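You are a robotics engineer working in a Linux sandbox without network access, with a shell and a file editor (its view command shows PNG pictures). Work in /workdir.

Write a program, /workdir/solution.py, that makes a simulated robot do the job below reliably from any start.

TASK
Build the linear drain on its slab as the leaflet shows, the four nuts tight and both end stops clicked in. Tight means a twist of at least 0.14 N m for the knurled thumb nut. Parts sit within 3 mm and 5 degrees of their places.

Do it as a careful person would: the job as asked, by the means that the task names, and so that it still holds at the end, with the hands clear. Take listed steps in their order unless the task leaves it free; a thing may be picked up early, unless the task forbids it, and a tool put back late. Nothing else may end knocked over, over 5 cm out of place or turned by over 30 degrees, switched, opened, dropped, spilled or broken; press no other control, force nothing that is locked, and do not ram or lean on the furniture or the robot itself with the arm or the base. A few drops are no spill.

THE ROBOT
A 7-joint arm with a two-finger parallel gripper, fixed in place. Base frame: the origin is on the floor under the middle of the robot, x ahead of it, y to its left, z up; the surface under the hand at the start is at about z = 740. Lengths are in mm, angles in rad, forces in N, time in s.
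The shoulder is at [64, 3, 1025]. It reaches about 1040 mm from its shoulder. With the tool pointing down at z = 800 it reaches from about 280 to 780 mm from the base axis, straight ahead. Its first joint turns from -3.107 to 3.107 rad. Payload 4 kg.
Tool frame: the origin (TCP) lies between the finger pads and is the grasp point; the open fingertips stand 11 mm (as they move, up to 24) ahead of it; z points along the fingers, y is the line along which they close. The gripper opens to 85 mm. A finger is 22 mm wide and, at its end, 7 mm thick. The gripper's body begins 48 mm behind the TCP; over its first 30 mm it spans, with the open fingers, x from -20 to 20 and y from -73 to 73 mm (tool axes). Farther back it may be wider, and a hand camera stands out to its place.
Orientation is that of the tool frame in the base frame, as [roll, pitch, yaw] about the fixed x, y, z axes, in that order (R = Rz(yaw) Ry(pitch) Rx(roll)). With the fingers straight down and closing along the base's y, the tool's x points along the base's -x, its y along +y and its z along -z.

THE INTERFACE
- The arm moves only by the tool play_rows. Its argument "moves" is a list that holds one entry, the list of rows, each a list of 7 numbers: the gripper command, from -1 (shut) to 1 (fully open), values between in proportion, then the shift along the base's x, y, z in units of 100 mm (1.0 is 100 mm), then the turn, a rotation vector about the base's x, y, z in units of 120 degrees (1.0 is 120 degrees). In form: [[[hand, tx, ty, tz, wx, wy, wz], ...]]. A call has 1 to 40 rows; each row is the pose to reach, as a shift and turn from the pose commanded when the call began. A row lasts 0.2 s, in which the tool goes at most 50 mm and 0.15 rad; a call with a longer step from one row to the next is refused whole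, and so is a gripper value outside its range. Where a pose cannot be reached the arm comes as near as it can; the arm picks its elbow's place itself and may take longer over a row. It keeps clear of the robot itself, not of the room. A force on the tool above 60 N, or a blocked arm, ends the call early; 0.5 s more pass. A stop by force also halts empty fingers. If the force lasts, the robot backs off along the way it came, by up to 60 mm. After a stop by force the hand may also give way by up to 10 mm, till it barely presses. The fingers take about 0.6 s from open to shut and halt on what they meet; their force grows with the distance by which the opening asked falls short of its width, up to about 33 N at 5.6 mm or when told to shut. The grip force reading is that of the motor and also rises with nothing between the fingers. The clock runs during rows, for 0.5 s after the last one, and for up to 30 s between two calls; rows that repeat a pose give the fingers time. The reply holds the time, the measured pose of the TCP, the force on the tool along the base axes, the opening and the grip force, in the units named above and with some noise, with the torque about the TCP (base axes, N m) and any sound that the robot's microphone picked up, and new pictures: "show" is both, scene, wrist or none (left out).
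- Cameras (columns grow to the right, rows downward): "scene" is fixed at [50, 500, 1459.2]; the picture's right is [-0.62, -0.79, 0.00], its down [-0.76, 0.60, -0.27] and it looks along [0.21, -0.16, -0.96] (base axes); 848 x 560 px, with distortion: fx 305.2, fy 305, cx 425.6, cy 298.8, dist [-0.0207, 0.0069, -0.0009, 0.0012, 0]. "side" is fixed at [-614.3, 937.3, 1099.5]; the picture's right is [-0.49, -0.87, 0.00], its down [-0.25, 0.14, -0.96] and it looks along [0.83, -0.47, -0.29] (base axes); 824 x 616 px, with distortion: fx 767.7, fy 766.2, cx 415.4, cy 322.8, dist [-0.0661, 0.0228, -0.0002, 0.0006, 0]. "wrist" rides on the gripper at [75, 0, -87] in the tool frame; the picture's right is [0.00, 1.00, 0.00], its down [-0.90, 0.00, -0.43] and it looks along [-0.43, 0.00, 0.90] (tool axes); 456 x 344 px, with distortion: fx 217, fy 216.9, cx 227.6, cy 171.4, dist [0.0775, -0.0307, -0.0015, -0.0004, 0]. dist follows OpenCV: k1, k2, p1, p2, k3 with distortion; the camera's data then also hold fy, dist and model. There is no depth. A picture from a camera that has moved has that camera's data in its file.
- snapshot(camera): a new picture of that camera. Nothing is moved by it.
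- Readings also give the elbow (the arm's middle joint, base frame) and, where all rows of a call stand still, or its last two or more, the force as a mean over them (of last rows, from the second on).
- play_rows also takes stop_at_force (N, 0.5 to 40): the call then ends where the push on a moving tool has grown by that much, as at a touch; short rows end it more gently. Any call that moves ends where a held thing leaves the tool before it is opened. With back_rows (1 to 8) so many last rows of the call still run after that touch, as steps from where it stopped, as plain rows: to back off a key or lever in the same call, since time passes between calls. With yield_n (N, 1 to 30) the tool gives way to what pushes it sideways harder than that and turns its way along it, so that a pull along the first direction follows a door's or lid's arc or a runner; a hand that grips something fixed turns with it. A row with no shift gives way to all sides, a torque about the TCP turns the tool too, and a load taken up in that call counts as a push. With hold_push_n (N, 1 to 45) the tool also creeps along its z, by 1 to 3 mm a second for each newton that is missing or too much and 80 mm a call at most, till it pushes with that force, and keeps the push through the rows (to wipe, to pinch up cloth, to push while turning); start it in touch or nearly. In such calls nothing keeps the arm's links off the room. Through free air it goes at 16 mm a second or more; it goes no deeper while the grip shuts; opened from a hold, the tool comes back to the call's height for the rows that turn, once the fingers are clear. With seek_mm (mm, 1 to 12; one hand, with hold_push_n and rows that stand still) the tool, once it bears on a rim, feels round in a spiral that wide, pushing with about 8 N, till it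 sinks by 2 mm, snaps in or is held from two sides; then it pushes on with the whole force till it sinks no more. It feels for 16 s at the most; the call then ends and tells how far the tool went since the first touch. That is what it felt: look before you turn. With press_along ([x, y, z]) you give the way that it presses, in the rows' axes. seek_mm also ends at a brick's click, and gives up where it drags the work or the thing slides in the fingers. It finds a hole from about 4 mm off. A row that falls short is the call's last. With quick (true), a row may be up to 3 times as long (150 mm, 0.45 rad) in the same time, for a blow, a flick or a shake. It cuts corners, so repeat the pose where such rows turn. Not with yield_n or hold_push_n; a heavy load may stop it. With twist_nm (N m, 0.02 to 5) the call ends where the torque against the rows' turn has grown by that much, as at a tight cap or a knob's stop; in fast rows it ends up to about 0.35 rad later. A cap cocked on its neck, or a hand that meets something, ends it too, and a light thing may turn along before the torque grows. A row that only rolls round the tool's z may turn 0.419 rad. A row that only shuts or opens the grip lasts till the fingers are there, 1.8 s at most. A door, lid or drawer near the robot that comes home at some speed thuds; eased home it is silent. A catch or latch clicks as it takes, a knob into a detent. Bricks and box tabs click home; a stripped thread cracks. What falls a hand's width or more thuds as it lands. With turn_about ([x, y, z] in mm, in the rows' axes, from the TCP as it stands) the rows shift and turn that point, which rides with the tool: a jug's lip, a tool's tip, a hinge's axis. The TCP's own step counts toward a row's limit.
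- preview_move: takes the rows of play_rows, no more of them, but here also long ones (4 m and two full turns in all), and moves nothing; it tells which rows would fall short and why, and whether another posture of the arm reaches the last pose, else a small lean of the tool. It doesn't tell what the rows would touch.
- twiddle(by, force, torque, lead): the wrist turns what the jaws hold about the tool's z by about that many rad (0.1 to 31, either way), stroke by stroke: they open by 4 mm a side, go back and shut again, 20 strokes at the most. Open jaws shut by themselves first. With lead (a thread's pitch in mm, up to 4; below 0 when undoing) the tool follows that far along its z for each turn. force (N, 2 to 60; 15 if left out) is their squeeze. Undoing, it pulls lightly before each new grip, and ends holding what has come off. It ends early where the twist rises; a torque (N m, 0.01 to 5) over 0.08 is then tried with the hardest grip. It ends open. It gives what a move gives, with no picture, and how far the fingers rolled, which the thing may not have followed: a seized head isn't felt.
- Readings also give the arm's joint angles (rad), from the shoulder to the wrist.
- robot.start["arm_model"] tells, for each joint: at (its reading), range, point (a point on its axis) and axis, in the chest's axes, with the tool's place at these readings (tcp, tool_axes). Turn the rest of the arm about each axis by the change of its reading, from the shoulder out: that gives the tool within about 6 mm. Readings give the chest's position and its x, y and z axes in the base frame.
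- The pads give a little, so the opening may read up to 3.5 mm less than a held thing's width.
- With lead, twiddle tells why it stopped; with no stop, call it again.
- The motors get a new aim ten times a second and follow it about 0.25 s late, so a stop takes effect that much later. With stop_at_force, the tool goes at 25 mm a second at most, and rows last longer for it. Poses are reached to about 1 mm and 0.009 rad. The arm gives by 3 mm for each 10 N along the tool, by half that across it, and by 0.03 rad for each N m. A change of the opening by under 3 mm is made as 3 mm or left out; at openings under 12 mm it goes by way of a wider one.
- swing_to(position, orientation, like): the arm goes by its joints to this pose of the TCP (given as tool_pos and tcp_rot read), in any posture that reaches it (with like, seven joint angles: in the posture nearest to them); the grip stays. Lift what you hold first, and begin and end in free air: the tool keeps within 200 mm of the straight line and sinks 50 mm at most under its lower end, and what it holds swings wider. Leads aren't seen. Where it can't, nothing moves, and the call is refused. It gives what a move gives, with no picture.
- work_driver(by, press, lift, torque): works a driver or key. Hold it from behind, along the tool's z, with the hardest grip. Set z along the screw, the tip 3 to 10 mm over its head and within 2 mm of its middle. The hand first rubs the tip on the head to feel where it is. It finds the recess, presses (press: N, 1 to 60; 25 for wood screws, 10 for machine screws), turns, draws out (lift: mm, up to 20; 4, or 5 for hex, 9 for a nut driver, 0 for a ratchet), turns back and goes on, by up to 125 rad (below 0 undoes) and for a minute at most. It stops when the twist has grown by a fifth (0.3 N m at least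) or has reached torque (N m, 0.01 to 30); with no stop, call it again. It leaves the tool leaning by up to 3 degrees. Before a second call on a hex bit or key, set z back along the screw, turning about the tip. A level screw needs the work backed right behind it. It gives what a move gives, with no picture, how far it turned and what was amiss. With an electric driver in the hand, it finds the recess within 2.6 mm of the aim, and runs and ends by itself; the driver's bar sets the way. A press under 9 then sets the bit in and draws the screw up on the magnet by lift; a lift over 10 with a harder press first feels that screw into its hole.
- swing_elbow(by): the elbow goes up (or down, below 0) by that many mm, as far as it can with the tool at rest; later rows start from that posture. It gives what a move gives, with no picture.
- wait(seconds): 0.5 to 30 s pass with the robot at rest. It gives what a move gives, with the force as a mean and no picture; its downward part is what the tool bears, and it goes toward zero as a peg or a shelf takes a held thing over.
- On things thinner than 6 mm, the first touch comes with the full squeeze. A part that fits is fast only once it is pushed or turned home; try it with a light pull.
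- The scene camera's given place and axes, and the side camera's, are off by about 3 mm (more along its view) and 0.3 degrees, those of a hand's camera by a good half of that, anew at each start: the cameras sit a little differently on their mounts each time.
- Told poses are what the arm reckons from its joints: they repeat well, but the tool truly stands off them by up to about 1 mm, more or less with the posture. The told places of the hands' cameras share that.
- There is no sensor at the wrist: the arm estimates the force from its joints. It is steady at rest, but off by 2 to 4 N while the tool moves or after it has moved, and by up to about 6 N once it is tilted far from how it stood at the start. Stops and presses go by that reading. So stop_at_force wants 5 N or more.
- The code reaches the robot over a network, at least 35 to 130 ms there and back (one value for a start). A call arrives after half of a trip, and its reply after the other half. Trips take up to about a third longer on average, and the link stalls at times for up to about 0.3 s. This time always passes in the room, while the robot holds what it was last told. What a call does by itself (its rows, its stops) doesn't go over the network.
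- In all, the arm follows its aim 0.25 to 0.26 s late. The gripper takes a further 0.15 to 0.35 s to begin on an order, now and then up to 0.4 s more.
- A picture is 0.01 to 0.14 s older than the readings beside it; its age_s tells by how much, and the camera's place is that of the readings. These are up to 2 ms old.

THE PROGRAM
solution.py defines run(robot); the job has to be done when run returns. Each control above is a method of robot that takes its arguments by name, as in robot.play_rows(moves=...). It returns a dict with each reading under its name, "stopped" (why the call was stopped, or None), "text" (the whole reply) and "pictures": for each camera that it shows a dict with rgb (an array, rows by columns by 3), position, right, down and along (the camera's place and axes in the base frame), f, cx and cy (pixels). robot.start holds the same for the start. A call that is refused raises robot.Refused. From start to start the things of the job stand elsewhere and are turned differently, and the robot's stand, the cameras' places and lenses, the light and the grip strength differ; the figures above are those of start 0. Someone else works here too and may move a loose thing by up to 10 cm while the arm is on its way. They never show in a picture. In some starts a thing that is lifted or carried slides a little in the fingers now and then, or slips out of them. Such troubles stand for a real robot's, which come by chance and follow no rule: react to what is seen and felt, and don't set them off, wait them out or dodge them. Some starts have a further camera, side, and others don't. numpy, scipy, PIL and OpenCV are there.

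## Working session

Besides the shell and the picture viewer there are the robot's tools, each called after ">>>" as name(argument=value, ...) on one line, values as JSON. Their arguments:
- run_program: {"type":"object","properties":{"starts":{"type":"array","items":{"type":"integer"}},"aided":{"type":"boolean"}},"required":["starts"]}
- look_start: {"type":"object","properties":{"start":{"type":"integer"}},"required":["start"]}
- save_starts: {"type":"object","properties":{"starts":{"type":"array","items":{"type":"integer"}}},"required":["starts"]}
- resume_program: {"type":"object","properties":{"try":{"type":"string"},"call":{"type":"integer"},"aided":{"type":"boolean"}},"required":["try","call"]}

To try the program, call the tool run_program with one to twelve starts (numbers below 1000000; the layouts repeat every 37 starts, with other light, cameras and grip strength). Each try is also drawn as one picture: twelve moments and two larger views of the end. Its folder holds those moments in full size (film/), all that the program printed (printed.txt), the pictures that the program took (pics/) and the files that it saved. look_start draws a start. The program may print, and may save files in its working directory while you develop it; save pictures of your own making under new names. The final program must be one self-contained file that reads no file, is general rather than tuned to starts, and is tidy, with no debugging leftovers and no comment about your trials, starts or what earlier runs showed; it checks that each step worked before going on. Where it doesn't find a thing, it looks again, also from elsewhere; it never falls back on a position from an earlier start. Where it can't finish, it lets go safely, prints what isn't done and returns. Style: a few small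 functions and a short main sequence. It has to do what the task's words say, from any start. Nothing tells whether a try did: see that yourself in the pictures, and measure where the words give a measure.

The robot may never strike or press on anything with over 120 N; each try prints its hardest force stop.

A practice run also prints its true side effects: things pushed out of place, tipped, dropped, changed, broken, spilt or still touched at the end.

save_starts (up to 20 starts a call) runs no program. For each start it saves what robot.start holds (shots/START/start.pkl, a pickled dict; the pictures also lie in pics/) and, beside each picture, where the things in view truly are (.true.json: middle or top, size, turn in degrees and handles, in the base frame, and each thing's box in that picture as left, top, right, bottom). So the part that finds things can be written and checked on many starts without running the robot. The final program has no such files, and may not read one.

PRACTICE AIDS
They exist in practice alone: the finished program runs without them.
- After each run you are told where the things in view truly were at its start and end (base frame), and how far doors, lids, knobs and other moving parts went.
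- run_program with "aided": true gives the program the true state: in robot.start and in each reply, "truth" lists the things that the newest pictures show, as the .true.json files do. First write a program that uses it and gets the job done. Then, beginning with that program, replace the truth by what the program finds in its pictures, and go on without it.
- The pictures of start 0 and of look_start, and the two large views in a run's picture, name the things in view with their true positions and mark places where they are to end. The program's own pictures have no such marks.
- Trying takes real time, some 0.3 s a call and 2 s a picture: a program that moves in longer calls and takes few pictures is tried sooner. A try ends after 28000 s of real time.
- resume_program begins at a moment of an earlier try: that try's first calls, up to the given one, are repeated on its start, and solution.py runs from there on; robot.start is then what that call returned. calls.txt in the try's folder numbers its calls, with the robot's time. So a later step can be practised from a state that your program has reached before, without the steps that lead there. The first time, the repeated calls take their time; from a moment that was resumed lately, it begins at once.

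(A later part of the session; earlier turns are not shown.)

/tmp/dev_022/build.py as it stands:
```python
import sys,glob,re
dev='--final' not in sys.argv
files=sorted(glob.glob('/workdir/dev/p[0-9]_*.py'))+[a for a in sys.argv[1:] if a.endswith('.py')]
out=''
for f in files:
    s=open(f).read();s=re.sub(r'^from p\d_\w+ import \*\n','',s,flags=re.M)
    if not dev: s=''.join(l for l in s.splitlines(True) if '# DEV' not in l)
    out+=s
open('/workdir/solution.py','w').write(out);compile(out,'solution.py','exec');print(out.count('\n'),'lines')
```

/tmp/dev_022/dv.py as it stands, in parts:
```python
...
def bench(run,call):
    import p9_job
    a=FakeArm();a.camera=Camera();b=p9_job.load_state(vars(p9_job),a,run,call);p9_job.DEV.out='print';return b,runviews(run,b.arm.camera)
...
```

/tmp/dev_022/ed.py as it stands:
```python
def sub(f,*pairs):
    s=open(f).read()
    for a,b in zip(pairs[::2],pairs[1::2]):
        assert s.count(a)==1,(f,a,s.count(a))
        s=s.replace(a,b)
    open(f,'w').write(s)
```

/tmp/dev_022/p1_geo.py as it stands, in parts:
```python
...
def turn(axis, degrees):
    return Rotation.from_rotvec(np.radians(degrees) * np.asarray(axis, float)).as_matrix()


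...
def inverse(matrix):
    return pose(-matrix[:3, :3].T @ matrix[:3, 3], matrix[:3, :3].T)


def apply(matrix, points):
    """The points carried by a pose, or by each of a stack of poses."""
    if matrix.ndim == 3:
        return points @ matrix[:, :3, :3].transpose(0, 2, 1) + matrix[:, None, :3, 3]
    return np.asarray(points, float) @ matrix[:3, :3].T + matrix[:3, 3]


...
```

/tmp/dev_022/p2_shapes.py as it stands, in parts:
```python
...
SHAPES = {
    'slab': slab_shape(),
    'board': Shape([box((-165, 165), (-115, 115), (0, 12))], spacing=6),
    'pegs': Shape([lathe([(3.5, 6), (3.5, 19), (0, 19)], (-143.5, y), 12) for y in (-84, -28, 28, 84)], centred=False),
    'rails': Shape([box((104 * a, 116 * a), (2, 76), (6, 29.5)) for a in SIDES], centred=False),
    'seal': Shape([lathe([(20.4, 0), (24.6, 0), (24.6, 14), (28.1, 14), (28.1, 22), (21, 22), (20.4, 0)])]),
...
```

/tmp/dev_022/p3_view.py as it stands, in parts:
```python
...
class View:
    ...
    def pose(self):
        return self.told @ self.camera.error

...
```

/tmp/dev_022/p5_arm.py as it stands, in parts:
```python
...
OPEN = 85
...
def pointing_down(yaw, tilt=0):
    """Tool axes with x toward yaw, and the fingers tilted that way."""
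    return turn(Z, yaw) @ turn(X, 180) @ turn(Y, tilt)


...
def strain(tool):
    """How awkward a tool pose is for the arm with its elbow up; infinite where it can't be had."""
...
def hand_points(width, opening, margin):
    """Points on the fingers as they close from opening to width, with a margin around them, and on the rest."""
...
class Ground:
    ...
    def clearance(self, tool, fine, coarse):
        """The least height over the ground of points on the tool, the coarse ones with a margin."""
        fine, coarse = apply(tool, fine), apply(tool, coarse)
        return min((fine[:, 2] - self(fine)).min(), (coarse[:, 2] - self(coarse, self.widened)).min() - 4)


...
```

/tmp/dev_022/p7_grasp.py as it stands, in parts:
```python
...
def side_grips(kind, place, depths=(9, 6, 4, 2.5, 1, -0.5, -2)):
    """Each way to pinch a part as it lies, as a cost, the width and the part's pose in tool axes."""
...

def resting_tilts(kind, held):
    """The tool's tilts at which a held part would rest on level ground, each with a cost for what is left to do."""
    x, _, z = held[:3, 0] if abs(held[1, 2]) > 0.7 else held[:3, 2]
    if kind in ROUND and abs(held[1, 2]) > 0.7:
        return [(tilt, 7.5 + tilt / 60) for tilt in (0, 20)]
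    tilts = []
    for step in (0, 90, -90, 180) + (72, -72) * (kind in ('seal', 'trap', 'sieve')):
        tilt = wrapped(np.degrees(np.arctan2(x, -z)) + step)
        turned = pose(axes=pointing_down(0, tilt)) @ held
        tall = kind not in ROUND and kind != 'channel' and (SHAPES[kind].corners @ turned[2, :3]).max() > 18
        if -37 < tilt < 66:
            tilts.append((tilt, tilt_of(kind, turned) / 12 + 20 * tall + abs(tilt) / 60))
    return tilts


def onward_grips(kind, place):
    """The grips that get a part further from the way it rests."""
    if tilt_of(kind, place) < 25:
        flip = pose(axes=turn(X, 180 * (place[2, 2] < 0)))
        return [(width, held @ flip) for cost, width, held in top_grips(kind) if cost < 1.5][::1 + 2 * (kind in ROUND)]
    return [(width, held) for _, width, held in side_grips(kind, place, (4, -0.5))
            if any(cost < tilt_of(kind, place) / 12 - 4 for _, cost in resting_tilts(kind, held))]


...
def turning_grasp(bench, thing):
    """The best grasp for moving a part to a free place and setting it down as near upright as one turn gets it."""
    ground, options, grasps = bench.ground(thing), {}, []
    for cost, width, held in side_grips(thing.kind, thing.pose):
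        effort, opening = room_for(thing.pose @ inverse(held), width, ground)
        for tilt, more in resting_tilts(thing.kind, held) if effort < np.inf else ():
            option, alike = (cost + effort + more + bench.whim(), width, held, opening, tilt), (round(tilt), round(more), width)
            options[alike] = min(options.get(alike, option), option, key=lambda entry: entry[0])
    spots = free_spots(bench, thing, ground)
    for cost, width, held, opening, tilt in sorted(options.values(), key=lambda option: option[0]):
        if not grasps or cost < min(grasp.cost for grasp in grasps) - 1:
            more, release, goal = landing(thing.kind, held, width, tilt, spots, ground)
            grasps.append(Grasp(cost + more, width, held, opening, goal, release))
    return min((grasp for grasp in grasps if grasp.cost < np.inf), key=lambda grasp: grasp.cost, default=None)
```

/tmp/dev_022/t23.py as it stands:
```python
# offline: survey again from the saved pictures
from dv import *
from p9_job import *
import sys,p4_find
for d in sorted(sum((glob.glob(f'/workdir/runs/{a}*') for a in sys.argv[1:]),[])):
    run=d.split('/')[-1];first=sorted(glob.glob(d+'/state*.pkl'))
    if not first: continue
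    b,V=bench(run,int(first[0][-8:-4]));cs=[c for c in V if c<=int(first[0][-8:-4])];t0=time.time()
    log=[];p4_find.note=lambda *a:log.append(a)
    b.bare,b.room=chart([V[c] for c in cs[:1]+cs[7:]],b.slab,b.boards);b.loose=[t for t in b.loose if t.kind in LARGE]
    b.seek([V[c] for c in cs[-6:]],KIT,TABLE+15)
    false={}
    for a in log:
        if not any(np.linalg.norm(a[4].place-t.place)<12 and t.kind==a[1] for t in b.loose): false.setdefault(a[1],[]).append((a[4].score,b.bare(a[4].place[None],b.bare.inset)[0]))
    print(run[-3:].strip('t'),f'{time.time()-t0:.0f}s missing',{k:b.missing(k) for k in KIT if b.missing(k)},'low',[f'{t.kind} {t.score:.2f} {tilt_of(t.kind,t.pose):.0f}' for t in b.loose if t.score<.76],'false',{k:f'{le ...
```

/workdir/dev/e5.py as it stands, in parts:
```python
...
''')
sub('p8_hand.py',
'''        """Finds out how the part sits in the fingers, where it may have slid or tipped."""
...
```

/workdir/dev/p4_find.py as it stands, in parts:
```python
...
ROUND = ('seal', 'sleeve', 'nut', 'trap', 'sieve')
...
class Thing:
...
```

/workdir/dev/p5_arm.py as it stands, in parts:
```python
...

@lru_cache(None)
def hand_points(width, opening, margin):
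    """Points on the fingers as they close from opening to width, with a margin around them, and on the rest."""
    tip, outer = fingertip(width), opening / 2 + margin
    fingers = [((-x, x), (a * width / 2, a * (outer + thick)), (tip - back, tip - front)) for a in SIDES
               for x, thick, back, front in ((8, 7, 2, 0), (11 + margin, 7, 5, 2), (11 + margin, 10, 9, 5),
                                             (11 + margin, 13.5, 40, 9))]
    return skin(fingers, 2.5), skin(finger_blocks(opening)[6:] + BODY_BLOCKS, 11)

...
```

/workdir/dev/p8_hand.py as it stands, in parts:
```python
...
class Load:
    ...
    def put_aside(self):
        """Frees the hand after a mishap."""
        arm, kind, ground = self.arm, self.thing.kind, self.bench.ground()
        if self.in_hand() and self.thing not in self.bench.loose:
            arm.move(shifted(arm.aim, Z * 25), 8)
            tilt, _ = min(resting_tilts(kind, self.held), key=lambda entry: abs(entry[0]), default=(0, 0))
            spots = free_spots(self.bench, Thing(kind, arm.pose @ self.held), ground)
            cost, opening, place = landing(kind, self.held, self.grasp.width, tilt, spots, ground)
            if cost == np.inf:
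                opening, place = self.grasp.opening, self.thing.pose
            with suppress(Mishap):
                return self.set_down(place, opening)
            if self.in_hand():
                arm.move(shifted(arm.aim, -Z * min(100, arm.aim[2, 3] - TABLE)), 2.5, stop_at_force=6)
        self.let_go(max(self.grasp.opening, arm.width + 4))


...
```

```bash
cd /workdir/dev; cat > t51.py <<'EOF'
from dv import *
from p9_job import *
import glob
st=sorted(int(f[-8:-4]) for f in glob.glob('/workdir/runs/023_start114/state*.pkl'));c=max(s for s in st if s<560)
b,V=bench('023_start114',c)
print(b.loose)
b.loose=[]
for xy,yaw in (((445.7,269.2),90),((477,236.5),30),((508,267),30),((469.3,260.2),30),((555,284),30)):
    th=Thing('strip',pose((*xy,772.9),turn(Z,yaw)@turn(X,90)));b.loose=[th]
    ground=b.ground(th);rows=[]
    for cost,width,held in side_grips('strip',th.pose):
        if width>70:
            tool=th.pose@inverse(held);rt=[(round(t),round(m,1)) for t,m in resting_tilts('strip',held) if m<10]
            if rt: rows.append((round(cost,1),tool[:3,2].round(2),round(strain(tool),1),round(ground.clearance(tool,*hand_points(79,84,.5)),1),rt))
    print(xy,yaw,len(rows),sum(r[2]<99 for r in rows),sum(r[3]>.8 for r in rows),sum(r[2]<99 and r[3]>.8 for r in rows))
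    for r in rows:
        if r[2]<99 and r[3]>.8: print('   ',r)
    g=turning_grasp(b,th);print(g.cost,g.width)
EOF
python3 t51.py
```

```text
[<strip [541.1 390.1 759.4] z[-0.  0.  1.] x45.1 s0.81>]
(445.7, 269.2) 90 68 40 67 40
    (np.float64(2.6), array([ 0.59, -0.  , -0.81]), np.float64(2.3), np.float64(7.0), [(54, np.float64(0.9))])
    (np.float64(2.9), array([ 0.59, -0.  , -0.81]), np.float64(2.3), np.float64(9.5), [(54, np.float64(0.9))])
    (np.float64(3.4), array([ 0.59, -0.  , -0.81]), np.float64(2.3), np.float64(11.1), [(54, np.float64(0.9))])
    (np.float64(3.9), array([ 0.59, -0.  , -0.81]), np.float64(2.3), np.float64(12.3), [(54, np.float64(0.9))])
    (np.float64(4.6), array([ 0.59, -0.  , -0.81]), np.float64(2.3), np.float64(13.5), [(54, np.float64(0.9))])
    (np.float64(5.4), array([ 0.59, -0.  , -0.81]), np.float64(2.3), np.float64(14.7), [(54, np.float64(0.9))])
    (np.float64(6.4), array([ 0.59, -0.  , -0.81]), np.float64(2.3), np.float64(15.9), [(54, np.float64(0.9))])
    (np.float64(2.5), array([ 0.5 , -0.  , -0.87]), np.float64(2.1), np.float64(7.6), [(60, np.float64(1.0))])
    (np.float64(2.8), array([ 0.5 , -0.  , -0.87]), np.float64(2.0), np.float64(10.2), [(60, np.float64(1.0))])
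    (np.float64(3.3), array([ 0.5 , -0.  , -0.87]), np.float64(2.0), np.float64(12.0), [(60, np.float64(1.0))])
    (np.float64(3.8), array([ 0.5 , -0.  , -0.87]), np.float64(2.0), np.float64(13.3), [(60, np.float64(1.0))])
    (np.float64(4.5), array([ 0.5 , -0.  , -0.87]), np.float64(2.0), np.float64(14.6), [(60, np.float64(1.0))])
    (np.float64(5.3), array([ 0.5 , -0.  , -0.87]), np.float64(2.0), np.float64(15.9), [(60, np.float64(1.0))])
    (np.float64(6.3), array([ 0.5 , -0.  , -0.87]), np.float64(2.0), np.float64(17.2), [(60, np.float64(1.0))])
    (np.float64(2.4), array([ 0.42, -0.  , -0.91]), np.float64(1.9), np.float64(7.9), [(65, np.float64(1.1))])
    (np.float64(2.7), array([ 0.42, -0.  , -0.91]), np.float64(1.8), np.float64(10.6), [(65, np.float64(1.1))])
    (np.float64(3.2), array([ 0.42, -0.  , -0.91]), np.float64(1.8), np.float64(12.4), [(65, np.float64(1.1))])
    (np.float64(3.7), array([ 0.42, -0.  , -0.91]), np.float64(1.8), np.float64(13.8), [(65, np.float64(1.1))])
    (np.float64(4.4), array([ 0.42, -0.  , -0.91]), np.float64(1.8), np.float64(15.2), [(65, np.float64(1.1))])
    (np.float64(5.2), array([ 0.42, -0.  , -0.91]), np.float64(1.7), np.float64(16.5), [(65, np.float64(1.1))])
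    (np.float64(2.6), array([-0.59,  0.  , -0.81]), np.float64(0.1), np.float64(7.0), [(54, np.float64(0.9))])
    (np.float64(2.9), array([-0.59,  0.  , -0.81]), np.float64(0.1), np.float64(9.5), [(54, np.float64(0.9))])
    (np.float64(3.4), array([-0.59,  0.  , -0.81]), np.float64(0.1), np.float64(11.1), [(54, np.float64(0.9))])
    (np.float64(3.9), array([-0.59,  0.  , -0.81]), np.float64(0.1), np.float64(12.3), [(54, np.float64(0.9))])
    (np.float64(4.6), array([-0.59,  0.  , -0.81]), np.float64(0.1), np.float64(13.5), [(54, np.float64(0.9))])
    (np.float64(5.4), array([-0.59,  0.  , -0.81]), np.float64(0.1), np.float64(14.7), [(54, np.float64(0.9))])
    (np.float64(6.4), array([-0.59,  0.  , -0.81]), np.float64(0.1), np.float64(15.9), [(54, np.float64(0.9))])
    (np.float64(2.5), array([-0.5 ,  0.  , -0.87]), np.float64(0.1), np.float64(7.6), [(60, np.float64(1.0))])
    (np.float64(2.8), array([-0.5 ,  0.  , -0.87]), np.float64(0.1), np.float64(10.2), [(60, np.float64(1.0))])
    (np.float64(3.3), array([-0.5 ,  0.  , -0.87]), np.float64(0.1), np.float64(12.0), [(60, np.float64(1.0))])
    (np.float64(3.8), array([-0.5 ,  0.  , -0.87]), np.float64(0.1), np.float64(13.3), [(60, np.float64(1.0))])
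    (np.float64(4.5), array([-0.5 ,  0.  , -0.87]), np.float64(0.1), np.float64(14.6), [(60, np.float64(1.0))])
    (np.float64(5.3), array([-0.5 ,  0.  , -0.87]), np.float64(0.1), np.float64(15.9), [(60, np.float64(1.0))])
    (np.float64(6.3), array([-0.5 ,  0.  , -0.87]), np.float64(0.1), np.float64(17.2), [(60, np.float64(1.0))])
    (np.float64(2.4), array([-0.42,  0.  , -0.91]), np.float64(0.1), np.float64(7.9), [(65, np.float64(1.1))])
    (np.float64(2.7), array([-0.42,  0.  , -0.91]), np.float64(0.1), np.float64(10.6), [(65, np.float64(1.1))])
    (np.float64(3.2), array([-0.42,  0.  , -0.91]), np.float64(0.1), np.float64(12.4), [(65, np.float64(1.1))])
    (np.float64(3.7), array([-0.42,  0.  , -0.91]), np.float64(0.1), np.float64(13.8), [(65, np.float64(1.1))])
    (np.float64(4.4), array([-0.42,  0.  , -0.91]), np.float64(0.1), np.float64(15.2), [(65, np.float64(1.1))])
    (np.float64(5.2), array([-0.42,  0.  , -0.91]), np.float64(0.1), np.float64(16.5), [(65, np.float64(1.1))])
27.780621285292664 12
(477, 236.5) 30 68 59 61 58
    (np.float64(2.6), array([ 0.29, -0.51, -0.81]), np.float64(0.2), np.float64(7.0), [(54, np.float64(0.9))])
    (np.float64(2.9), array([ 0.29, -0.51, -0.81]), np.float64(0.1), np.float64(9.5), [(54, np.float64(0.9))])
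    (np.float64(3.4), array([ 0.29, -0.51, -0.81]), np.float64(0.1), np.float64(11.1), [(54, np.float64(0.9))])
    (np.float64(3.9), array([ 0.29, -0.51, -0.81]), np.float64(0.1), np.float64(12.3), [(54, np.float64(0.9))])
    (np.float64(4.6), array([ 0.29, -0.51, -0.81]), np.float64(0.1), np.float64(13.5), [(54, np.float64(0.9))])
    (np.float64(5.4), array([ 0.29, -0.51, -0.81]), np.float64(0.1), np.float64(14.7), [(54, np.float64(0.9))])
    (np.float64(6.4), array([ 0.29, -0.51, -0.81]), np.float64(0.1), np.float64(15.9), [(54, np.float64(0.9))])
    (np.float64(2.5), array([ 0.25, -0.43, -0.87]), np.float64(0.2), np.float64(7.6), [(60, np.float64(1.0))])
    (np.float64(2.8), array([ 0.25, -0.43, -0.87]), np.float64(0.2), np.float64(10.2), [(60, np.float64(1.0))])
    (np.float64(3.3), array([ 0.25, -0.43, -0.87]), np.float64(0.1), np.float64(12.0), [(60, np.float64(1.0))])
    (np.float64(3.8), array([ 0.25, -0.43, -0.87]), np.float64(0.1), np.float64(13.3), [(60, np.float64(1.0))])
    (np.float64(4.5), array([ 0.25, -0.43, -0.87]), np.float64(0.1), np.float64(14.6), [(60, np.float64(1.0))])
    (np.float64(5.3), array([ 0.25, -0.43, -0.87]), np.float64(0.1), np.float64(15.9), [(60, np.float64(1.0))])
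    (np.float64(6.3), array([ 0.25, -0.43, -0.87]), np.float64(0.1), np.float64(17.2), [(60, np.float64(1.0))])
    (np.float64(2.4), array([ 0.21, -0.37, -0.91]), np.float64(0.2), np.float64(7.9), [(65, np.float64(1.1))])
    (np.float64(2.7), array([ 0.21, -0.37, -0.91]), np.float64(0.2), np.float64(10.6), [(65, np.float64(1.1))])
    (np.float64(3.2), array([ 0.21, -0.37, -0.91]), np.float64(0.1), np.float64(12.4), [(65, np.float64(1.1))])
    (np.float64(3.7), array([ 0.21, -0.37, -0.91]), np.float64(0.1), np.float64(13.8), [(65, np.float64(1.1))])
    (np.float64(4.4), array([ 0.21, -0.37, -0.91]), np.float64(0.1), np.float64(15.2), [(65, np.float64(1.1))])
    (np.float64(5.2), array([ 0.21, -0.37, -0.91]), np.float64(0.1), np.float64(16.5), [(65, np.float64(1.1))])
    (np.float64(2.9), array([-0.41,  0.71, -0.57]), np.float64(1.4), np.float64(6.0), [(-35, np.float64(0.6))])
    (np.float64(3.2), array([-0.41,  0.71, -0.57]), np.float64(1.4), np.float64(7.7), [(-35, np.float64(0.6))])
    (np.float64(3.7), array([-0.41,  0.71, -0.57]), np.float64(1.4), np.float64(8.9), [(-35, np.float64(0.6))])
    (np.float64(4.2), array([-0.41,  0.71, -0.57]), np.float64(1.4), np.float64(9.7), [(-35, np.float64(0.6))])
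    (np.float64(4.9), array([-0.41,  0.71, -0.57]), np.float64(1.4), np.float64(10.6), [(-35, np.float64(0.6))])
    (np.float64(5.7), array([-0.41,  0.71, -0.57]), np.float64(1.4), np.float64(11.5), [(-35, np.float64(0.6))])
    (np.float64(6.7), array([-0.41,  0.71, -0.57]), np.float64(1.4), np.float64(12.3), [(-35, np.float64(0.6))])
    (np.float64(4.4), array([-0.44,  0.76, -0.47]), np.float64(1.4), np.float64(9.1), [(-28, np.float64(0.5))])
    (np.float64(5.0), array([-0.44,  0.76, -0.47]), np.float64(1.4), np.float64(9.8), [(-28, np.float64(0.5))])
    (np.float64(5.9), array([-0.44,  0.76, -0.47]), np.float64(1.4), np.float64(10.5), [(-28, np.float64(0.5))])
    (np.float64(6.8), array([-0.44,  0.76, -0.47]), np.float64(1.4), np.float64(11.2), [(-28, np.float64(0.5))])
    (np.float64(2.6), array([-0.29,  0.51, -0.81]), np.float64(0.1), np.float64(7.0), [(54, np.float64(0.9))])
    (np.float64(2.9), array([-0.29,  0.51, -0.81]), np.float64(0.1), np.float64(9.5), [(54, np.float64(0.9))])
    (np.float64(3.4), array([-0.29,  0.51, -0.81]), np.float64(0.1), np.float64(11.1), [(54, np.float64(0.9))])
    (np.float64(3.9), array([-0.29,  0.51, -0.81]), np.float64(0.1), np.float64(12.3), [(54, np.float64(0.9))])
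    (np.float64(4.6), array([-0.29,  0.51, -0.81]), np.float64(0.1), np.float64(13.5), [(54, np.float64(0.9))])
    (np.float64(5.4), array([-0.29,  0.51, -0.81]), np.float64(0.1), np.float64(14.7), [(54, np.float64(0.9))])
    (np.float64(6.4), array([-0.29,  0.51, -0.81]), np.float64(0.1), np.float64(15.9), [(54, np.float64(0.9))])
    (np.float64(2.5), array([-0.25,  0.43, -0.87]), np.float64(0.1), np.float64(7.6), [(60, np.float64(1.0))])
    (np.float64(2.8), array([-0.25,  0.43, -0.87]), np.float64(0.1), np.float64(10.2), [(60, np.float64(1.0))])
    (np.float64(3.3), array([-0.25,  0.43, -0.87]), np.float64(0.1), np.float64(12.0), [(60, np.float64(1.0))])
    (np.float64(3.8), array([-0.25,  0.43, -0.87]), np.float64(0.1), np.float64(13.3), [(60, np.float64(1.0))])
    (np.float64(4.5), array([-0.25,  0.43, -0.87]), np.float64(0.1), np.float64(14.6), [(60, np.float64(1.0))])
    (np.float64(5.3), array([-0.25,  0.43, -0.87]), np.float64(0.1), np.float64(15.9), [(60, np.float64(1.0))])
    (np.float64(6.3), array([-0.25,  0.43, -0.87]), np.float64(0.1), np.float64(17.2), [(60, np.float64(1.0))])
    (np.float64(2.4), array([-0.21,  0.37, -0.91]), np.float64(0.1), np.float64(7.9), [(65, np.float64(1.1))])
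    (np.float64(2.7), array([-0.21,  0.37, -0.91]), np.float64(0.1), np.float64(10.6), [(65, np.float64(1.1))])
    (np.float64(3.2), array([-0.21,  0.37, -0.91]), np.float64(0.1), np.float64(12.4), [(65, np.float64(1.1))])
    (np.float64(3.7), array([-0.21,  0.37, -0.91]), np.float64(0.1), np.float64(13.8), [(65, np.float64(1.1))])
    (np.float64(4.4), array([-0.21,  0.37, -0.91]), np.float64(0.1), np.float64(15.2), [(65, np.float64(1.1))])
    (np.float64(5.2), array([-0.21,  0.37, -0.91]), np.float64(0.1), np.float64(16.5), [(65, np.float64(1.1))])
    (np.float64(2.9), array([ 0.41, -0.71, -0.57]), np.float64(1.4), np.float64(6.0), [(-35, np.float64(0.6))])
    (np.float64(3.2), array([ 0.41, -0.71, -0.57]), np.float64(1.4), np.float64(7.7), [(-35, np.float64(0.6))])
    (np.float64(3.7), array([ 0.41, -0.71, -0.57]), np.float64(1.4), np.float64(8.9), [(-35, np.float64(0.6))])
    (np.float64(4.2), array([ 0.41, -0.71, -0.57]), np.float64(1.4), np.float64(9.7), [(-35, np.float64(0.6))])
    (np.float64(4.9), array([ 0.41, -0.71, -0.57]), np.float64(1.4), np.float64(10.6), [(-35, np.float64(0.6))])
    (np.float64(5.7), array([ 0.41, -0.71, -0.57]), np.float64(1.4), np.float64(11.4), [(-35, np.float64(0.6))])
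    (np.float64(6.7), array([ 0.41, -0.71, -0.57]), np.float64(1.4), np.float64(12.3), [(-35, np.float64(0.6))])
27.673492693487027 12
(508, 267) 30 68 68 61 61
    (np.float64(2.6), array([ 0.29, -0.51, -0.81]), np.float64(0.1), np.float64(7.0), [(54, np.float64(0.9))])
    (np.float64(2.9), array([ 0.29, -0.51, -0.81]), np.float64(0.1), np.float64(9.5), [(54, np.float64(0.9))])
    (np.float64(3.4), array([ 0.29, -0.51, -0.81]), np.float64(0.1), np.float64(11.1), [(54, np.float64(0.9))])
    (np.float64(3.9), array([ 0.29, -0.51, -0.81]), np.float64(0.1), np.float64(12.3), [(54, np.float64(0.9))])
    (np.float64(4.6), array([ 0.29, -0.51, -0.81]), np.float64(0.1), np.float64(13.5), [(54, np.float64(0.9))])
    (np.float64(5.4), array([ 0.29, -0.51, -0.81]), np.float64(0.1), np.float64(14.7), [(54, np.float64(0.9))])
    (np.float64(6.4), array([ 0.29, -0.51, -0.81]), np.float64(0.1), np.float64(15.9), [(54, np.float64(0.9))])
    (np.float64(2.5), array([ 0.25, -0.43, -0.87]), np.float64(0.1), np.float64(7.6), [(60, np.float64(1.0))])
    (np.float64(2.8), array([ 0.25, -0.43, -0.87]), np.float64(0.1), np.float64(10.2), [(60, np.float64(1.0))])
    (np.float64(3.3), array([ 0.25, -0.43, -0.87]), np.float64(0.1), np.float64(12.0), [(60, np.float64(1.0))])
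    (np.float64(3.8), array([ 0.25, -0.43, -0.87]), np.float64(0.1), np.float64(13.3), [(60, np.float64(1.0))])
    (np.float64(4.5), array([ 0.25, -0.43, -0.87]), np.float64(0.1), np.float64(14.6), [(60, np.float64(1.0))])
    (np.float64(5.3), array([ 0.25, -0.43, -0.87]), np.float64(0.1), np.float64(15.9), [(60, np.float64(1.0))])
    (np.float64(6.3), array([ 0.25, -0.43, -0.87]), np.float64(0.1), np.float64(17.2), [(60, np.float64(1.0))])
    (np.float64(2.4), array([ 0.21, -0.37, -0.91]), np.float64(0.1), np.float64(7.9), [(65, np.float64(1.1))])
    (np.float64(2.7), array([ 0.21, -0.37, -0.91]), np.float64(0.1), np.float64(10.6), [(65, np.float64(1.1))])
    (np.float64(3.2), array([ 0.21, -0.37, -0.91]), np.float64(0.1), np.float64(12.4), [(65, np.float64(1.1))])
    (np.float64(3.7), array([ 0.21, -0.37, -0.91]), np.float64(0.1), np.float64(13.8), [(65, np.float64(1.1))])
    (np.float64(4.4), array([ 0.21, -0.37, -0.91]), np.float64(0.1), np.float64(15.2), [(65, np.float64(1.1))])
    (np.float64(5.2), array([ 0.21, -0.37, -0.91]), np.float64(0.1), np.float64(16.5), [(65, np.float64(1.1))])
    (np.float64(2.9), array([-0.41,  0.71, -0.57]), np.float64(1.2), np.float64(6.0), [(-35, np.float64(0.6))])
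    (np.float64(3.2), array([-0.41,  0.71, -0.57]), np.float64(1.2), np.float64(7.7), [(-35, np.float64(0.6))])
    (np.float64(3.7), array([-0.41,  0.71, -0.57]), np.float64(1.2), np.float64(8.9), [(-35, np.float64(0.6))])
    (np.float64(4.2), array([-0.41,  0.71, -0.57]), np.float64(1.2), np.float64(9.7), [(-35, np.float64(0.6))])
    (np.float64(4.9), array([-0.41,  0.71, -0.57]), np.float64(1.2), np.float64(10.6), [(-35, np.float64(0.6))])
    (np.float64(5.7), array([-0.41,  0.71, -0.57]), np.float64(1.2), np.float64(11.5), [(-35, np.float64(0.6))])
    (np.float64(6.7), array([-0.41,  0.71, -0.57]), np.float64(1.2), np.float64(12.3), [(-35, np.float64(0.6))])
    (np.float64(3.0), array([-0.44,  0.76, -0.47]), np.float64(1.3), np.float64(6.0), [(-28, np.float64(0.5))])
    (np.float64(3.3), array([-0.44,  0.76, -0.47]), np.float64(1.3), np.float64(7.4), [(-28, np.float64(0.5))])
    (np.float64(3.8), array([-0.44,  0.76, -0.47]), np.float64(1.3), np.float64(8.4), [(-28, np.float64(0.5))])
    (np.float64(4.4), array([-0.44,  0.76, -0.47]), np.float64(1.3), np.float64(9.1), [(-28, np.float64(0.5))])
    (np.float64(5.0), array([-0.44,  0.76, -0.47]), np.float64(1.3), np.float64(9.8), [(-28, np.float64(0.5))])
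    (np.float64(5.9), array([-0.44,  0.76, -0.47]), np.float64(1.3), np.float64(10.5), [(-28, np.float64(0.5))])
    (np.float64(6.8), array([-0.44,  0.76, -0.47]), np.float64(1.3), np.float64(11.2), [(-28, np.float64(0.5))])
    (np.float64(2.6), array([-0.29,  0.51, -0.81]), np.float64(0.2), np.float64(7.0), [(54, np.float64(0.9))])
    (np.float64(2.9), array([-0.29,  0.51, -0.81]), np.float64(0.2), np.float64(9.5), [(54, np.float64(0.9))])
    (np.float64(3.4), array([-0.29,  0.51, -0.81]), np.float64(0.2), np.float64(11.1), [(54, np.float64(0.9))])
    (np.float64(3.9), array([-0.29,  0.51, -0.81]), np.float64(0.2), np.float64(12.3), [(54, np.float64(0.9))])
    (np.float64(4.6), array([-0.29,  0.51, -0.81]), np.float64(0.2), np.float64(13.5), [(54, np.float64(0.9))])
    (np.float64(5.4), array([-0.29,  0.51, -0.81]), np.float64(0.1), np.float64(14.7), [(54, np.float64(0.9))])
    (np.float64(6.4), array([-0.29,  0.51, -0.81]), np.float64(0.1), np.float64(15.9), [(54, np.float64(0.9))])
    (np.float64(2.5), array([-0.25,  0.43, -0.87]), np.float64(0.2), np.float64(7.6), [(60, np.float64(1.0))])
    (np.float64(2.8), array([-0.25,  0.43, -0.87]), np.float64(0.2), np.float64(10.2), [(60, np.float64(1.0))])
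    (np.float64(3.3), array([-0.25,  0.43, -0.87]), np.float64(0.2), np.float64(12.0), [(60, np.float64(1.0))])
    (np.float64(3.8), array([-0.25,  0.43, -0.87]), np.float64(0.2), np.float64(13.3), [(60, np.float64(1.0))])
    (np.float64(4.5), array([-0.25,  0.43, -0.87]), np.float64(0.2), np.float64(14.6), [(60, np.float64(1.0))])
    (np.float64(5.3), array([-0.25,  0.43, -0.87]), np.float64(0.2), np.float64(15.9), [(60, np.float64(1.0))])
    (np.float64(6.3), array([-0.25,  0.43, -0.87]), np.float64(0.1), np.float64(17.2), [(60, np.float64(1.0))])
    (np.float64(2.4), array([-0.21,  0.37, -0.91]), np.float64(0.2), np.float64(7.9), [(65, np.float64(1.1))])
    (np.float64(2.7), array([-0.21,  0.37, -0.91]), np.float64(0.2), np.float64(10.6), [(65, np.float64(1.1))])
    (np.float64(3.2), array([-0.21,  0.37, -0.91]), np.float64(0.2), np.float64(12.4), [(65, np.float64(1.1))])
    (np.float64(3.7), array([-0.21,  0.37, -0.91]), np.float64(0.2), np.float64(13.8), [(65, np.float64(1.1))])
    (np.float64(4.4), array([-0.21,  0.37, -0.91]), np.float64(0.2), np.float64(15.2), [(65, np.float64(1.1))])
    (np.float64(5.2), array([-0.21,  0.37, -0.91]), np.float64(0.2), np.float64(16.5), [(65, np.float64(1.1))])
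    (np.float64(2.9), array([ 0.41, -0.71, -0.57]), np.float64(1.2), np.float64(6.0), [(-35, np.float64(0.6))])
    (np.float64(3.2), array([ 0.41, -0.71, -0.57]), np.float64(1.2), np.float64(7.7), [(-35, np.float64(0.6))])
    (np.float64(3.7), array([ 0.41, -0.71, -0.57]), np.float64(1.2), np.float64(8.8), [(-35, np.float64(0.6))])
    (np.float64(4.2), array([ 0.41, -0.71, -0.57]), np.float64(1.2), np.float64(9.7), [(-35, np.float64(0.6))])
    (np.float64(4.9), array([ 0.41, -0.71, -0.57]), np.float64(1.2), np.float64(10.6), [(-35, np.float64(0.6))])
    (np.float64(5.7), array([ 0.41, -0.71, -0.57]), np.float64(1.2), np.float64(11.4), [(-35, np.float64(0.6))])
    (np.float64(6.7), array([ 0.41, -0.71, -0.57]), np.float64(1.2), np.float64(6.1), [(-35, np.float64(0.6))])
27.674267327075743 12
(469.3, 260.2) 30 68 63 41 36
    (np.float64(4.5), array([ 0.25, -0.43, -0.87]), np.float64(0.1), np.float64(1.3), [(60, np.float64(1.0))])
    (np.float64(2.4), array([ 0.21, -0.37, -0.91]), np.float64(0.1), np.float64(7.9), [(65, np.float64(1.1))])
    (np.float64(2.7), array([ 0.21, -0.37, -0.91]), np.float64(0.1), np.float64(10.6), [(65, np.float64(1.1))])
    (np.float64(3.2), array([ 0.21, -0.37, -0.91]), np.float64(0.1), np.float64(12.4), [(65, np.float64(1.1))])
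    (np.float64(3.7), array([ 0.21, -0.37, -0.91]), np.float64(0.1), np.float64(13.8), [(65, np.float64(1.1))])
    (np.float64(4.4), array([ 0.21, -0.37, -0.91]), np.float64(0.1), np.float64(15.2), [(65, np.float64(1.1))])
    (np.float64(5.2), array([ 0.21, -0.37, -0.91]), np.float64(0.1), np.float64(16.5), [(65, np.float64(1.1))])
    (np.float64(2.9), array([-0.41,  0.71, -0.57]), np.float64(1.4), np.float64(6.0), [(-35, np.float64(0.6))])
    (np.float64(3.2), array([-0.41,  0.71, -0.57]), np.float64(1.4), np.float64(7.7), [(-35, np.float64(0.6))])
    (np.float64(3.7), array([-0.41,  0.71, -0.57]), np.float64(1.4), np.float64(8.9), [(-35, np.float64(0.6))])
    (np.float64(4.2), array([-0.41,  0.71, -0.57]), np.float64(1.4), np.float64(9.7), [(-35, np.float64(0.6))])
    (np.float64(4.9), array([-0.41,  0.71, -0.57]), np.float64(1.4), np.float64(10.6), [(-35, np.float64(0.6))])
    (np.float64(5.7), array([-0.41,  0.71, -0.57]), np.float64(1.4), np.float64(11.5), [(-35, np.float64(0.6))])
    (np.float64(6.7), array([-0.41,  0.71, -0.57]), np.float64(1.4), np.float64(12.3), [(-35, np.float64(0.6))])
    (np.float64(5.9), array([-0.44,  0.76, -0.47]), np.float64(1.4), np.float64(10.5), [(-28, np.float64(0.5))])
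    (np.float64(6.8), array([-0.44,  0.76, -0.47]), np.float64(1.4), np.float64(11.2), [(-28, np.float64(0.5))])
    (np.float64(2.6), array([-0.29,  0.51, -0.81]), np.float64(0.2), np.float64(7.0), [(54, np.float64(0.9))])
    (np.float64(2.9), array([-0.29,  0.51, -0.81]), np.float64(0.2), np.float64(9.5), [(54, np.float64(0.9))])
    (np.float64(3.4), array([-0.29,  0.51, -0.81]), np.float64(0.2), np.float64(11.1), [(54, np.float64(0.9))])
    (np.float64(3.9), array([-0.29,  0.51, -0.81]), np.float64(0.2), np.float64(12.3), [(54, np.float64(0.9))])
    (np.float64(4.6), array([-0.29,  0.51, -0.81]), np.float64(0.2), np.float64(13.5), [(54, np.float64(0.9))])
    (np.float64(5.4), array([-0.29,  0.51, -0.81]), np.float64(0.2), np.float64(14.7), [(54, np.float64(0.9))])
    (np.float64(6.4), array([-0.29,  0.51, -0.81]), np.float64(0.2), np.float64(15.9), [(54, np.float64(0.9))])
    (np.float64(2.5), array([-0.25,  0.43, -0.87]), np.float64(0.2), np.float64(7.6), [(60, np.float64(1.0))])
    (np.float64(2.8), array([-0.25,  0.43, -0.87]), np.float64(0.2), np.float64(10.2), [(60, np.float64(1.0))])
    (np.float64(3.3), array([-0.25,  0.43, -0.87]), np.float64(0.2), np.float64(12.0), [(60, np.float64(1.0))])
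    (np.float64(3.8), array([-0.25,  0.43, -0.87]), np.float64(0.2), np.float64(13.3), [(60, np.float64(1.0))])
    (np.float64(4.5), array([-0.25,  0.43, -0.87]), np.float64(0.2), np.float64(14.6), [(60, np.float64(1.0))])
    (np.float64(5.3), array([-0.25,  0.43, -0.87]), np.float64(0.2), np.float64(15.9), [(60, np.float64(1.0))])
    (np.float64(6.3), array([-0.25,  0.43, -0.87]), np.float64(0.2), np.float64(17.2), [(60, np.float64(1.0))])
    (np.float64(2.4), array([-0.21,  0.37, -0.91]), np.float64(0.2), np.float64(7.9), [(65, np.float64(1.1))])
    (np.float64(2.7), array([-0.21,  0.37, -0.91]), np.float64(0.2), np.float64(10.6), [(65, np.float64(1.1))])
    (np.float64(3.2), array([-0.21,  0.37, -0.91]), np.float64(0.2), np.float64(12.4), [(65, np.float64(1.1))])
    (np.float64(3.7), array([-0.21,  0.37, -0.91]), np.float64(0.2), np.float64(13.8), [(65, np.float64(1.1))])
    (np.float64(4.4), array([-0.21,  0.37, -0.91]), np.float64(0.2), np.float64(15.2), [(65, np.float64(1.1))])
    (np.float64(5.2), array([-0.21,  0.37, -0.91]), np.float64(0.2), np.float64(16.5), [(65, np.float64(1.1))])
7.922422875229315 79
(555, 284) 30 68 68 68 68
    (np.float64(2.6), array([ 0.29, -0.51, -0.81]), np.float64(0.1), np.float64(7.0), [(54, np.float64(0.9))])
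    (np.float64(2.9), array([ 0.29, -0.51, -0.81]), np.float64(0.1), np.float64(9.5), [(54, np.float64(0.9))])
    (np.float64(3.4), array([ 0.29, -0.51, -0.81]), np.float64(0.1), np.float64(11.1), [(54, np.float64(0.9))])
    (np.float64(3.9), array([ 0.29, -0.51, -0.81]), np.float64(0.1), np.float64(12.3), [(54, np.float64(0.9))])
    (np.float64(4.6), array([ 0.29, -0.51, -0.81]), np.float64(0.1), np.float64(13.5), [(54, np.float64(0.9))])
    (np.float64(5.4), array([ 0.29, -0.51, -0.81]), np.float64(0.1), np.float64(14.7), [(54, np.float64(0.9))])
    (np.float64(6.4), array([ 0.29, -0.51, -0.81]), np.float64(0.1), np.float64(15.9), [(54, np.float64(0.9))])
    (np.float64(2.5), array([ 0.25, -0.43, -0.87]), np.float64(0.1), np.float64(7.6), [(60, np.float64(1.0))])
    (np.float64(2.8), array([ 0.25, -0.43, -0.87]), np.float64(0.1), np.float64(10.2), [(60, np.float64(1.0))])
    (np.float64(3.3), array([ 0.25, -0.43, -0.87]), np.float64(0.1), np.float64(12.0), [(60, np.float64(1.0))])
    (np.float64(3.8), array([ 0.25, -0.43, -0.87]), np.float64(0.1), np.float64(13.3), [(60, np.float64(1.0))])
    (np.float64(4.5), array([ 0.25, -0.43, -0.87]), np.float64(0.1), np.float64(14.6), [(60, np.float64(1.0))])
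    (np.float64(5.3), array([ 0.25, -0.43, -0.87]), np.float64(0.1), np.float64(15.9), [(60, np.float64(1.0))])
    (np.float64(6.3), array([ 0.25, -0.43, -0.87]), np.float64(0.1), np.float64(17.2), [(60, np.float64(1.0))])
    (np.float64(2.4), array([ 0.21, -0.37, -0.91]), np.float64(0.1), np.float64(7.9), [(65, np.float64(1.1))])
    (np.float64(2.7), array([ 0.21, -0.37, -0.91]), np.float64(0.1), np.float64(10.6), [(65, np.float64(1.1))])
    (np.float64(3.2), array([ 0.21, -0.37, -0.91]), np.float64(0.1), np.float64(12.4), [(65, np.float64(1.1))])
    (np.float64(3.7), array([ 0.21, -0.37, -0.91]), np.float64(0.1), np.float64(13.8), [(65, np.float64(1.1))])
    (np.float64(4.4), array([ 0.21, -0.37, -0.91]), np.float64(0.1), np.float64(15.2), [(65, np.float64(1.1))])
    (np.float64(5.2), array([ 0.21, -0.37, -0.91]), np.float64(0.1), np.float64(16.5), [(65, np.float64(1.1))])
    (np.float64(2.9), array([-0.41,  0.71, -0.57]), np.float64(1.0), np.float64(6.0), [(-35, np.float64(0.6))])
    (np.float64(3.2), array([-0.41,  0.71, -0.57]), np.float64(1.0), np.float64(7.7), [(-35, np.float64(0.6))])
    (np.float64(3.7), array([-0.41,  0.71, -0.57]), np.float64(1.0), np.float64(8.9), [(-35, np.float64(0.6))])
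    (np.float64(4.2), array([-0.41,  0.71, -0.57]), np.float64(1.0), np.float64(9.7), [(-35, np.float64(0.6))])
    (np.float64(4.9), array([-0.41,  0.71, -0.57]), np.float64(1.0), np.float64(10.6), [(-35, np.float64(0.6))])
    (np.float64(5.7), array([-0.41,  0.71, -0.57]), np.float64(1.0), np.float64(11.5), [(-35, np.float64(0.6))])
    (np.float64(6.7), array([-0.41,  0.71, -0.57]), np.float64(1.0), np.float64(12.3), [(-35, np.float64(0.6))])
    (np.float64(3.0), array([-0.44,  0.76, -0.47]), np.float64(1.1), np.float64(6.0), [(-28, np.float64(0.5))])
    (np.float64(3.3), array([-0.44,  0.76, -0.47]), np.float64(1.1), np.float64(7.4), [(-28, np.float64(0.5))])
    (np.float64(3.8), array([-0.44,  0.76, -0.47]), np.float64(1.1), np.float64(8.4), [(-28, np.float64(0.5))])
    (np.float64(4.4), array([-0.44,  0.76, -0.47]), np.float64(1.1), np.float64(9.1), [(-28, np.float64(0.5))])
    (np.float64(5.0), array([-0.44,  0.76, -0.47]), np.float64(1.1), np.float64(9.8), [(-28, np.float64(0.5))])
    (np.float64(5.9), array([-0.44,  0.76, -0.47]), np.float64(1.1), np.float64(10.5), [(-28, np.float64(0.5))])
    (np.float64(6.8), array([-0.44,  0.76, -0.47]), np.float64(1.1), np.float64(11.2), [(-28, np.float64(0.5))])
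    (np.float64(2.6), array([-0.29,  0.51, -0.81]), np.float64(0.1), np.float64(7.0), [(54, np.float64(0.9))])
    (np.float64(2.9), array([-0.29,  0.51, -0.81]), np.float64(0.1), np.float64(9.5), [(54, np.float64(0.9))])
    (np.float64(3.4), array([-0.29,  0.51, -0.81]), np.float64(0.1), np.float64(11.1), [(54, np.float64(0.9))])
    (np.float64(3.9), array([-0.29,  0.51, -0.81]), np.float64(0.1), np.float64(12.3), [(54, np.float64(0.9))])
    (np.float64(4.6), array([-0.29,  0.51, -0.81]), np.float64(0.1), np.float64(13.5), [(54, np.float64(0.9))])
    (np.float64(5.4), array([-0.29,  0.51, -0.81]), np.float64(0.1), np.float64(14.7), [(54, np.float64(0.9))])
    (np.float64(6.4), array([-0.29,  0.51, -0.81]), np.float64(0.1), np.float64(15.9), [(54, np.float64(0.9))])
    (np.float64(2.5), array([-0.25,  0.43, -0.87]), np.float64(0.1), np.float64(7.6), [(60, np.float64(1.0))])
    (np.float64(2.8), array([-0.25,  0.43, -0.87]), np.float64(0.1), np.float64(10.2), [(60, np.float64(1.0))])
    (np.float64(3.3), array([-0.25,  0.43, -0.87]), np.float64(0.1), np.float64(12.0), [(60, np.float64(1.0))])
    (np.float64(3.8), array([-0.25,  0.43, -0.87]), np.float64(0.1), np.float64(13.3), [(60, np.float64(1.0))])
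    (np.float64(4.5), array([-0.25,  0.43, -0.87]), np.float64(0.1), np.float64(14.6), [(60, np.float64(1.0))])
    (np.float64(5.3), array([-0.25,  0.43, -0.87]), np.float64(0.1), np.float64(15.9), [(60, np.float64(1.0))])
    (np.float64(6.3), array([-0.25,  0.43, -0.87]), np.float64(0.1), np.float64(17.2), [(60, np.float64(1.0))])
    (np.float64(2.4), array([-0.21,  0.37, -0.91]), np.float64(0.1), np.float64(7.9), [(65, np.float64(1.1))])
    (np.float64(2.7), array([-0.21,  0.37, -0.91]), np.float64(0.1), np.float64(10.6), [(65, np.float64(1.1))])
    (np.float64(3.2), array([-0.21,  0.37, -0.91]), np.float64(0.1), np.float64(12.4), [(65, np.float64(1.1))])
    (np.float64(3.7), array([-0.21,  0.37, -0.91]), np.float64(0.1), np.float64(13.8), [(65, np.float64(1.1))])
    (np.float64(4.4), array([-0.21,  0.37, -0.91]), np.float64(0.1), np.float64(15.2), [(65, np.float64(1.1))])
    (np.float64(5.2), array([-0.21,  0.37, -0.91]), np.float64(0.1), np.float64(16.5), [(65, np.float64(1.1))])
    (np.float64(2.9), array([ 0.41, -0.71, -0.57]), np.float64(1.0), np.float64(6.0), [(-35, np.float64(0.6))])
    (np.float64(3.2), array([ 0.41, -0.71, -0.57]), np.float64(1.0), np.float64(7.7), [(-35, np.float64(0.6))])
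    (np.float64(3.7), array([ 0.41, -0.71, -0.57]), np.float64(1.0), np.float64(8.9), [(-35, np.float64(0.6))])
    (np.float64(4.2), array([ 0.41, -0.71, -0.57]), np.float64(1.0), np.float64(9.7), [(-35, np.float64(0.6))])
    (np.float64(4.9), array([ 0.41, -0.71, -0.57]), np.float64(1.0), np.float64(10.6), [(-35, np.float64(0.6))])
    (np.float64(5.7), array([ 0.41, -0.71, -0.57]), np.float64(1.0), np.float64(11.5), [(-35, np.float64(0.6))])
    (np.float64(6.7), array([ 0.41, -0.71, -0.57]), np.float64(1.0), np.float64(12.3), [(-35, np.float64(0.6))])
    (np.float64(3.0), array([ 0.44, -0.76, -0.47]), np.float64(1.1), np.float64(6.0), [(-28, np.float64(0.5))])
    (np.float64(3.3), array([ 0.44, -0.76, -0.47]), np.float64(1.1), np.float64(7.4), [(-28, np.float64(0.5))])
    (np.float64(3.8), array([ 0.44, -0.76, -0.47]), np.float64(1.1), np.float64(8.4), [(-28, np.float64(0.5))])
    (np.float64(4.4), array([ 0.44, -0.76, -0.47]), np.float64(1.1), np.float64(9.1), [(-28, np.float64(0.5))])
    (np.float64(5.0), array([ 0.44, -0.76, -0.47]), np.float64(1.1), np.float64(9.8), [(-28, np.float64(0.5))])
    (np.float64(5.9), array([ 0.44, -0.76, -0.47]), np.float64(1.1), np.float64(10.5), [(-28, np.float64(0.5))])
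    (np.float64(6.8), array([ 0.44, -0.76, -0.47]), np.float64(1.1), np.float64(11.2), [(-28, np.float64(0.5))])
27.678234332705827 12
```

```bash
cd /workdir/dev; python3 t22.py 023 > /tmp/t22_before.txt 2>&1 &
cd /workdir/dev; mkdir -p /tmp/new && cp p[0-9]_*.py /tmp/new/ && sleep 5 && python3 - <<'EOF'
from ed import sub
sub('p7_grasp.py','''def resting_tilts(kind, held):
    """The tool's tilts at which a held part would rest on level ground, each with a cost for what is left to do."""
''','''def resting_tilts(kind, held, width):
    """The tool's tilts at which a held part would rest on level ground, each with a cost for what is left to do."""
''','''        tall = kind not in ROUND and kind != 'channel' and (SHAPES[kind].corners @ turned[2, :3]).max() > 18
        if -37 < tilt < 66:
''','''        heights = apply(turned, SHAPES[kind].corners)[:, 2]
        tall = kind not in ROUND and kind != 'channel' and np.ptp(heights) > 36
        if -37 < tilt < 66 and lowest_point(round(width), round(tilt)) > heights.min() + 1:
''','''def resting_tilts(''','''@lru_cache(None)
def lowest_point(width, tilt):
    """The height over the TCP of the tilted hand's lowest point."""
    fine, coarse = (points @ pointing_down(0, tilt)[2] for points in hand_points(width, min(OPEN, width + 5), 0.5))
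    return min(fine.min(), coarse.min() - 4)


def resting_tilts(''','resting_tilts(kind, held))]','resting_tilts(kind, held, width))]','resting_tilts(thing.kind, held)','resting_tilts(thing.kind, held, width)')
sub('p8_hand.py','resting_tilts(kind, self.held)','resting_tilts(kind, self.held, self.grasp.width)')
EOF
sed -i '/for r in rows:/,+1d' t51.py; python3 t51.py; wait; cat /tmp/t22_before.txt | cut -c1-400
```

```text
[<strip [541.1 390.1 759.4] z[-0.  0.  1.] x45.1 s0.81>]
111 12s channel:b1.6 nut:90>90(7.9@[385 -110]) nut:90>0(3.9@[484 -22]) nut:90>90(8.0@[319 -110]) nut:90>0(4.1@[484 -22])
112 9s nut:90>0(4.1@[484 -77])
113 10s nut:90>90(11.3@[385 -110]) nut:90>0(3.6@[484 -110])
114 11s sleeve:90>0(4.3@[484 -44]) sleeve:90>0(4.4@[143 22]) nut:90>0(3.8@[484 -22])
115 12s sleeve:90>90(10.0@[143 44]) sleeve:90>0(4.3@[-121  11]) nut:90>90(8.5@[385 -66]) nut:90>0(3.2@[484 -121]) sieve:49>0(1.1@[407 -55]) bridge:b3.0
116 12s sleeve:90>0(4.4@[231 -44]) sleeve:90>0(4.9@[484 -99]) trap:74>72(6.4@[319 -99]) trap:72>0(2.3@[308 -11]) bridge:90>0(4.8@[352 -33])
117 12s sleeve:90>0(4.2@[231 -44]) sleeve:90>0(5.8@[99 0]) nut:90>90(7.8@[319 -110]) nut:90>0(3.5@[484 -121]) nut:90>0(3.9@[374 -110]) strip:b2.1
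118 14s sleeve:90>0(4.4@[484 -121]) nut:90>0(4.9@[484 -121]) nut:90>90(8.2@[374 -110]) nut:90>0(3.4@[484 -121]) end stop:90>90(8.5@[242 -22]) end stop:90>0(5.9@[495 -121]) sieve:72>0(3.1@[319 -55]) strip:16>0(6.3@[308 -44])
119 8s 
120 11s sleeve:90>0(4.3@[495  0]) sleeve:90>0(4.3@[484 -110]) sleeve:90>0(4.2@[143 -22]) channel:b1.8
121 13s sleeve:90>0(4.4@[495 -33]) sleeve:90>0(4.6@[-132 -66]) sleeve:90>0(4.6@[231 -44]) sleeve:90>0(4.8@[495 -44]) nut:90>0(3.3@[495 -44]) nut:90>0(3.3@[407 -99])
122 7s channel:b1.6 nut:b1.4 carrier:b2.3Traceback (most recent call last):
  File "/workdir/dev/t51.py", line 13, in <module>
    tool=th.pose@inverse(held);rt=[(round(t),round(m,1)) for t,m in resting_tilts('strip',held) if m<10]
                                                                    ~~~~~~~~~~~~~^^^^^^^^^^^^^^
TypeError: resting_tilts() missing 1 required positional argument: 'width'
```

```bash
cd /workdir/dev; sed -i "s/resting_tilts('strip',held)/resting_tilts('strip',held,width)/" t51.py; python3 t51.py; python3 t22.py 023 | cut -c1-400
```

```text
[<strip [541.1 390.1 759.4] z[-0.  0.  1.] x45.1 s0.81>]
(445.7, 269.2) 90 10 0 10 0
28.772923900680638 12
(477, 236.5) 30 10 8 7 7
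8.099607268753243 79
(508, 267) 30 10 10 7 7
7.955472385122711 79
(469.3, 260.2) 30 10 9 5 4
7.922422875229315 79
(555, 284) 30 10 10 10 10
7.796168558226712 79
111 11s channel:b1.6 nut:90>90(7.9@[385 -110]) nut:90>0(3.9@[484 -22]) nut:90>90(8.0@[319 -110]) nut:90>0(4.1@[484 -22])
112 9s nut:90>0(4.1@[484 -77])
113 10s nut:90>90(11.3@[385 -110]) nut:90>0(3.6@[484 -110])
114 10s sleeve:90>0(4.3@[484 -44]) sleeve:90>0(4.4@[143 22]) nut:90>0(3.8@[484 -22])
115 12s sleeve:90>90(10.0@[143 44]) sleeve:90>0(4.3@[-121  11]) nut:90>90(8.5@[385 -66]) nut:90>0(3.2@[484 -121]) sieve:49>0(1.1@[407 -55]) bridge:b3.0
116 11s sleeve:90>0(4.4@[231 -44]) sleeve:90>0(4.9@[484 -99]) trap:74>72(6.4@[319 -99]) trap:72>0(2.3@[308 -11]) bridge:90>0(4.8@[352 -33])
117 12s sleeve:90>0(4.2@[231 -44]) sleeve:90>0(5.8@[99 0]) nut:90>90(7.8@[319 -110]) nut:90>0(3.5@[484 -121]) nut:90>0(3.9@[374 -110]) strip:b2.1
118 14s sleeve:90>0(4.4@[484 -121]) nut:90>0(4.9@[484 -121]) nut:90>90(8.2@[374 -110]) nut:90>0(3.4@[484 -121]) end stop:90>90(9.0@[242 -22]) end stop:90>0(5.9@[495 -121]) sieve:72>0(3.1@[319 -55]) strip:16>0(9.9@[352 -22])
119 8s 
120 10s sleeve:90>0(4.3@[495  0]) sleeve:90>0(4.3@[484 -110]) sleeve:90>0(4.2@[143 -22]) channel:b1.8
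121 10s sleeve:90>0(4.4@[495 -33]) sleeve:90>0(4.6@[-132 -66]) sleeve:90>0(4.6@[231 -44]) sleeve:90>0(4.8@[495 -44]) nut:90>0(3.3@[495 -44]) nut:90>0(3.3@[407 -99])
122 7s channel:b1.6 nut:b1.4 carrier:b2.3
```

```bash
cd /workdir/dev; python3 - <<'EOF'
from ed import sub
sub('p7_grasp.py','heights.min() + 1:','heights.min() + 0.8:')
EOF
(python3 t23.py 023_start11[1-6] > /tmp/a.txt 2>&1 &) ; python3 t23.py 023_start11[7-9] 023_start12 > /tmp/b.txt 2>&1; sleep 20; cat /tmp/a.txt /tmp/b.txt; python3 build.py
```

```text
111  | 112  | 113  low nut 0.70 90 false end stop 0.65 | 114  low nut 0.72 90 | 115  low nut 0.73 90 | 116  false end stop 0.73 | 117  low nut 0.73 90 low nut 0.60 90 | 118  low sieve 0.71 72 low nut 0.67 90 low nut 0.63 90 | 119  false end stop 0.60 | 120  | 121  low nut 0.73 90 low nut 0.72 90 | 122  | 1559 lines
```

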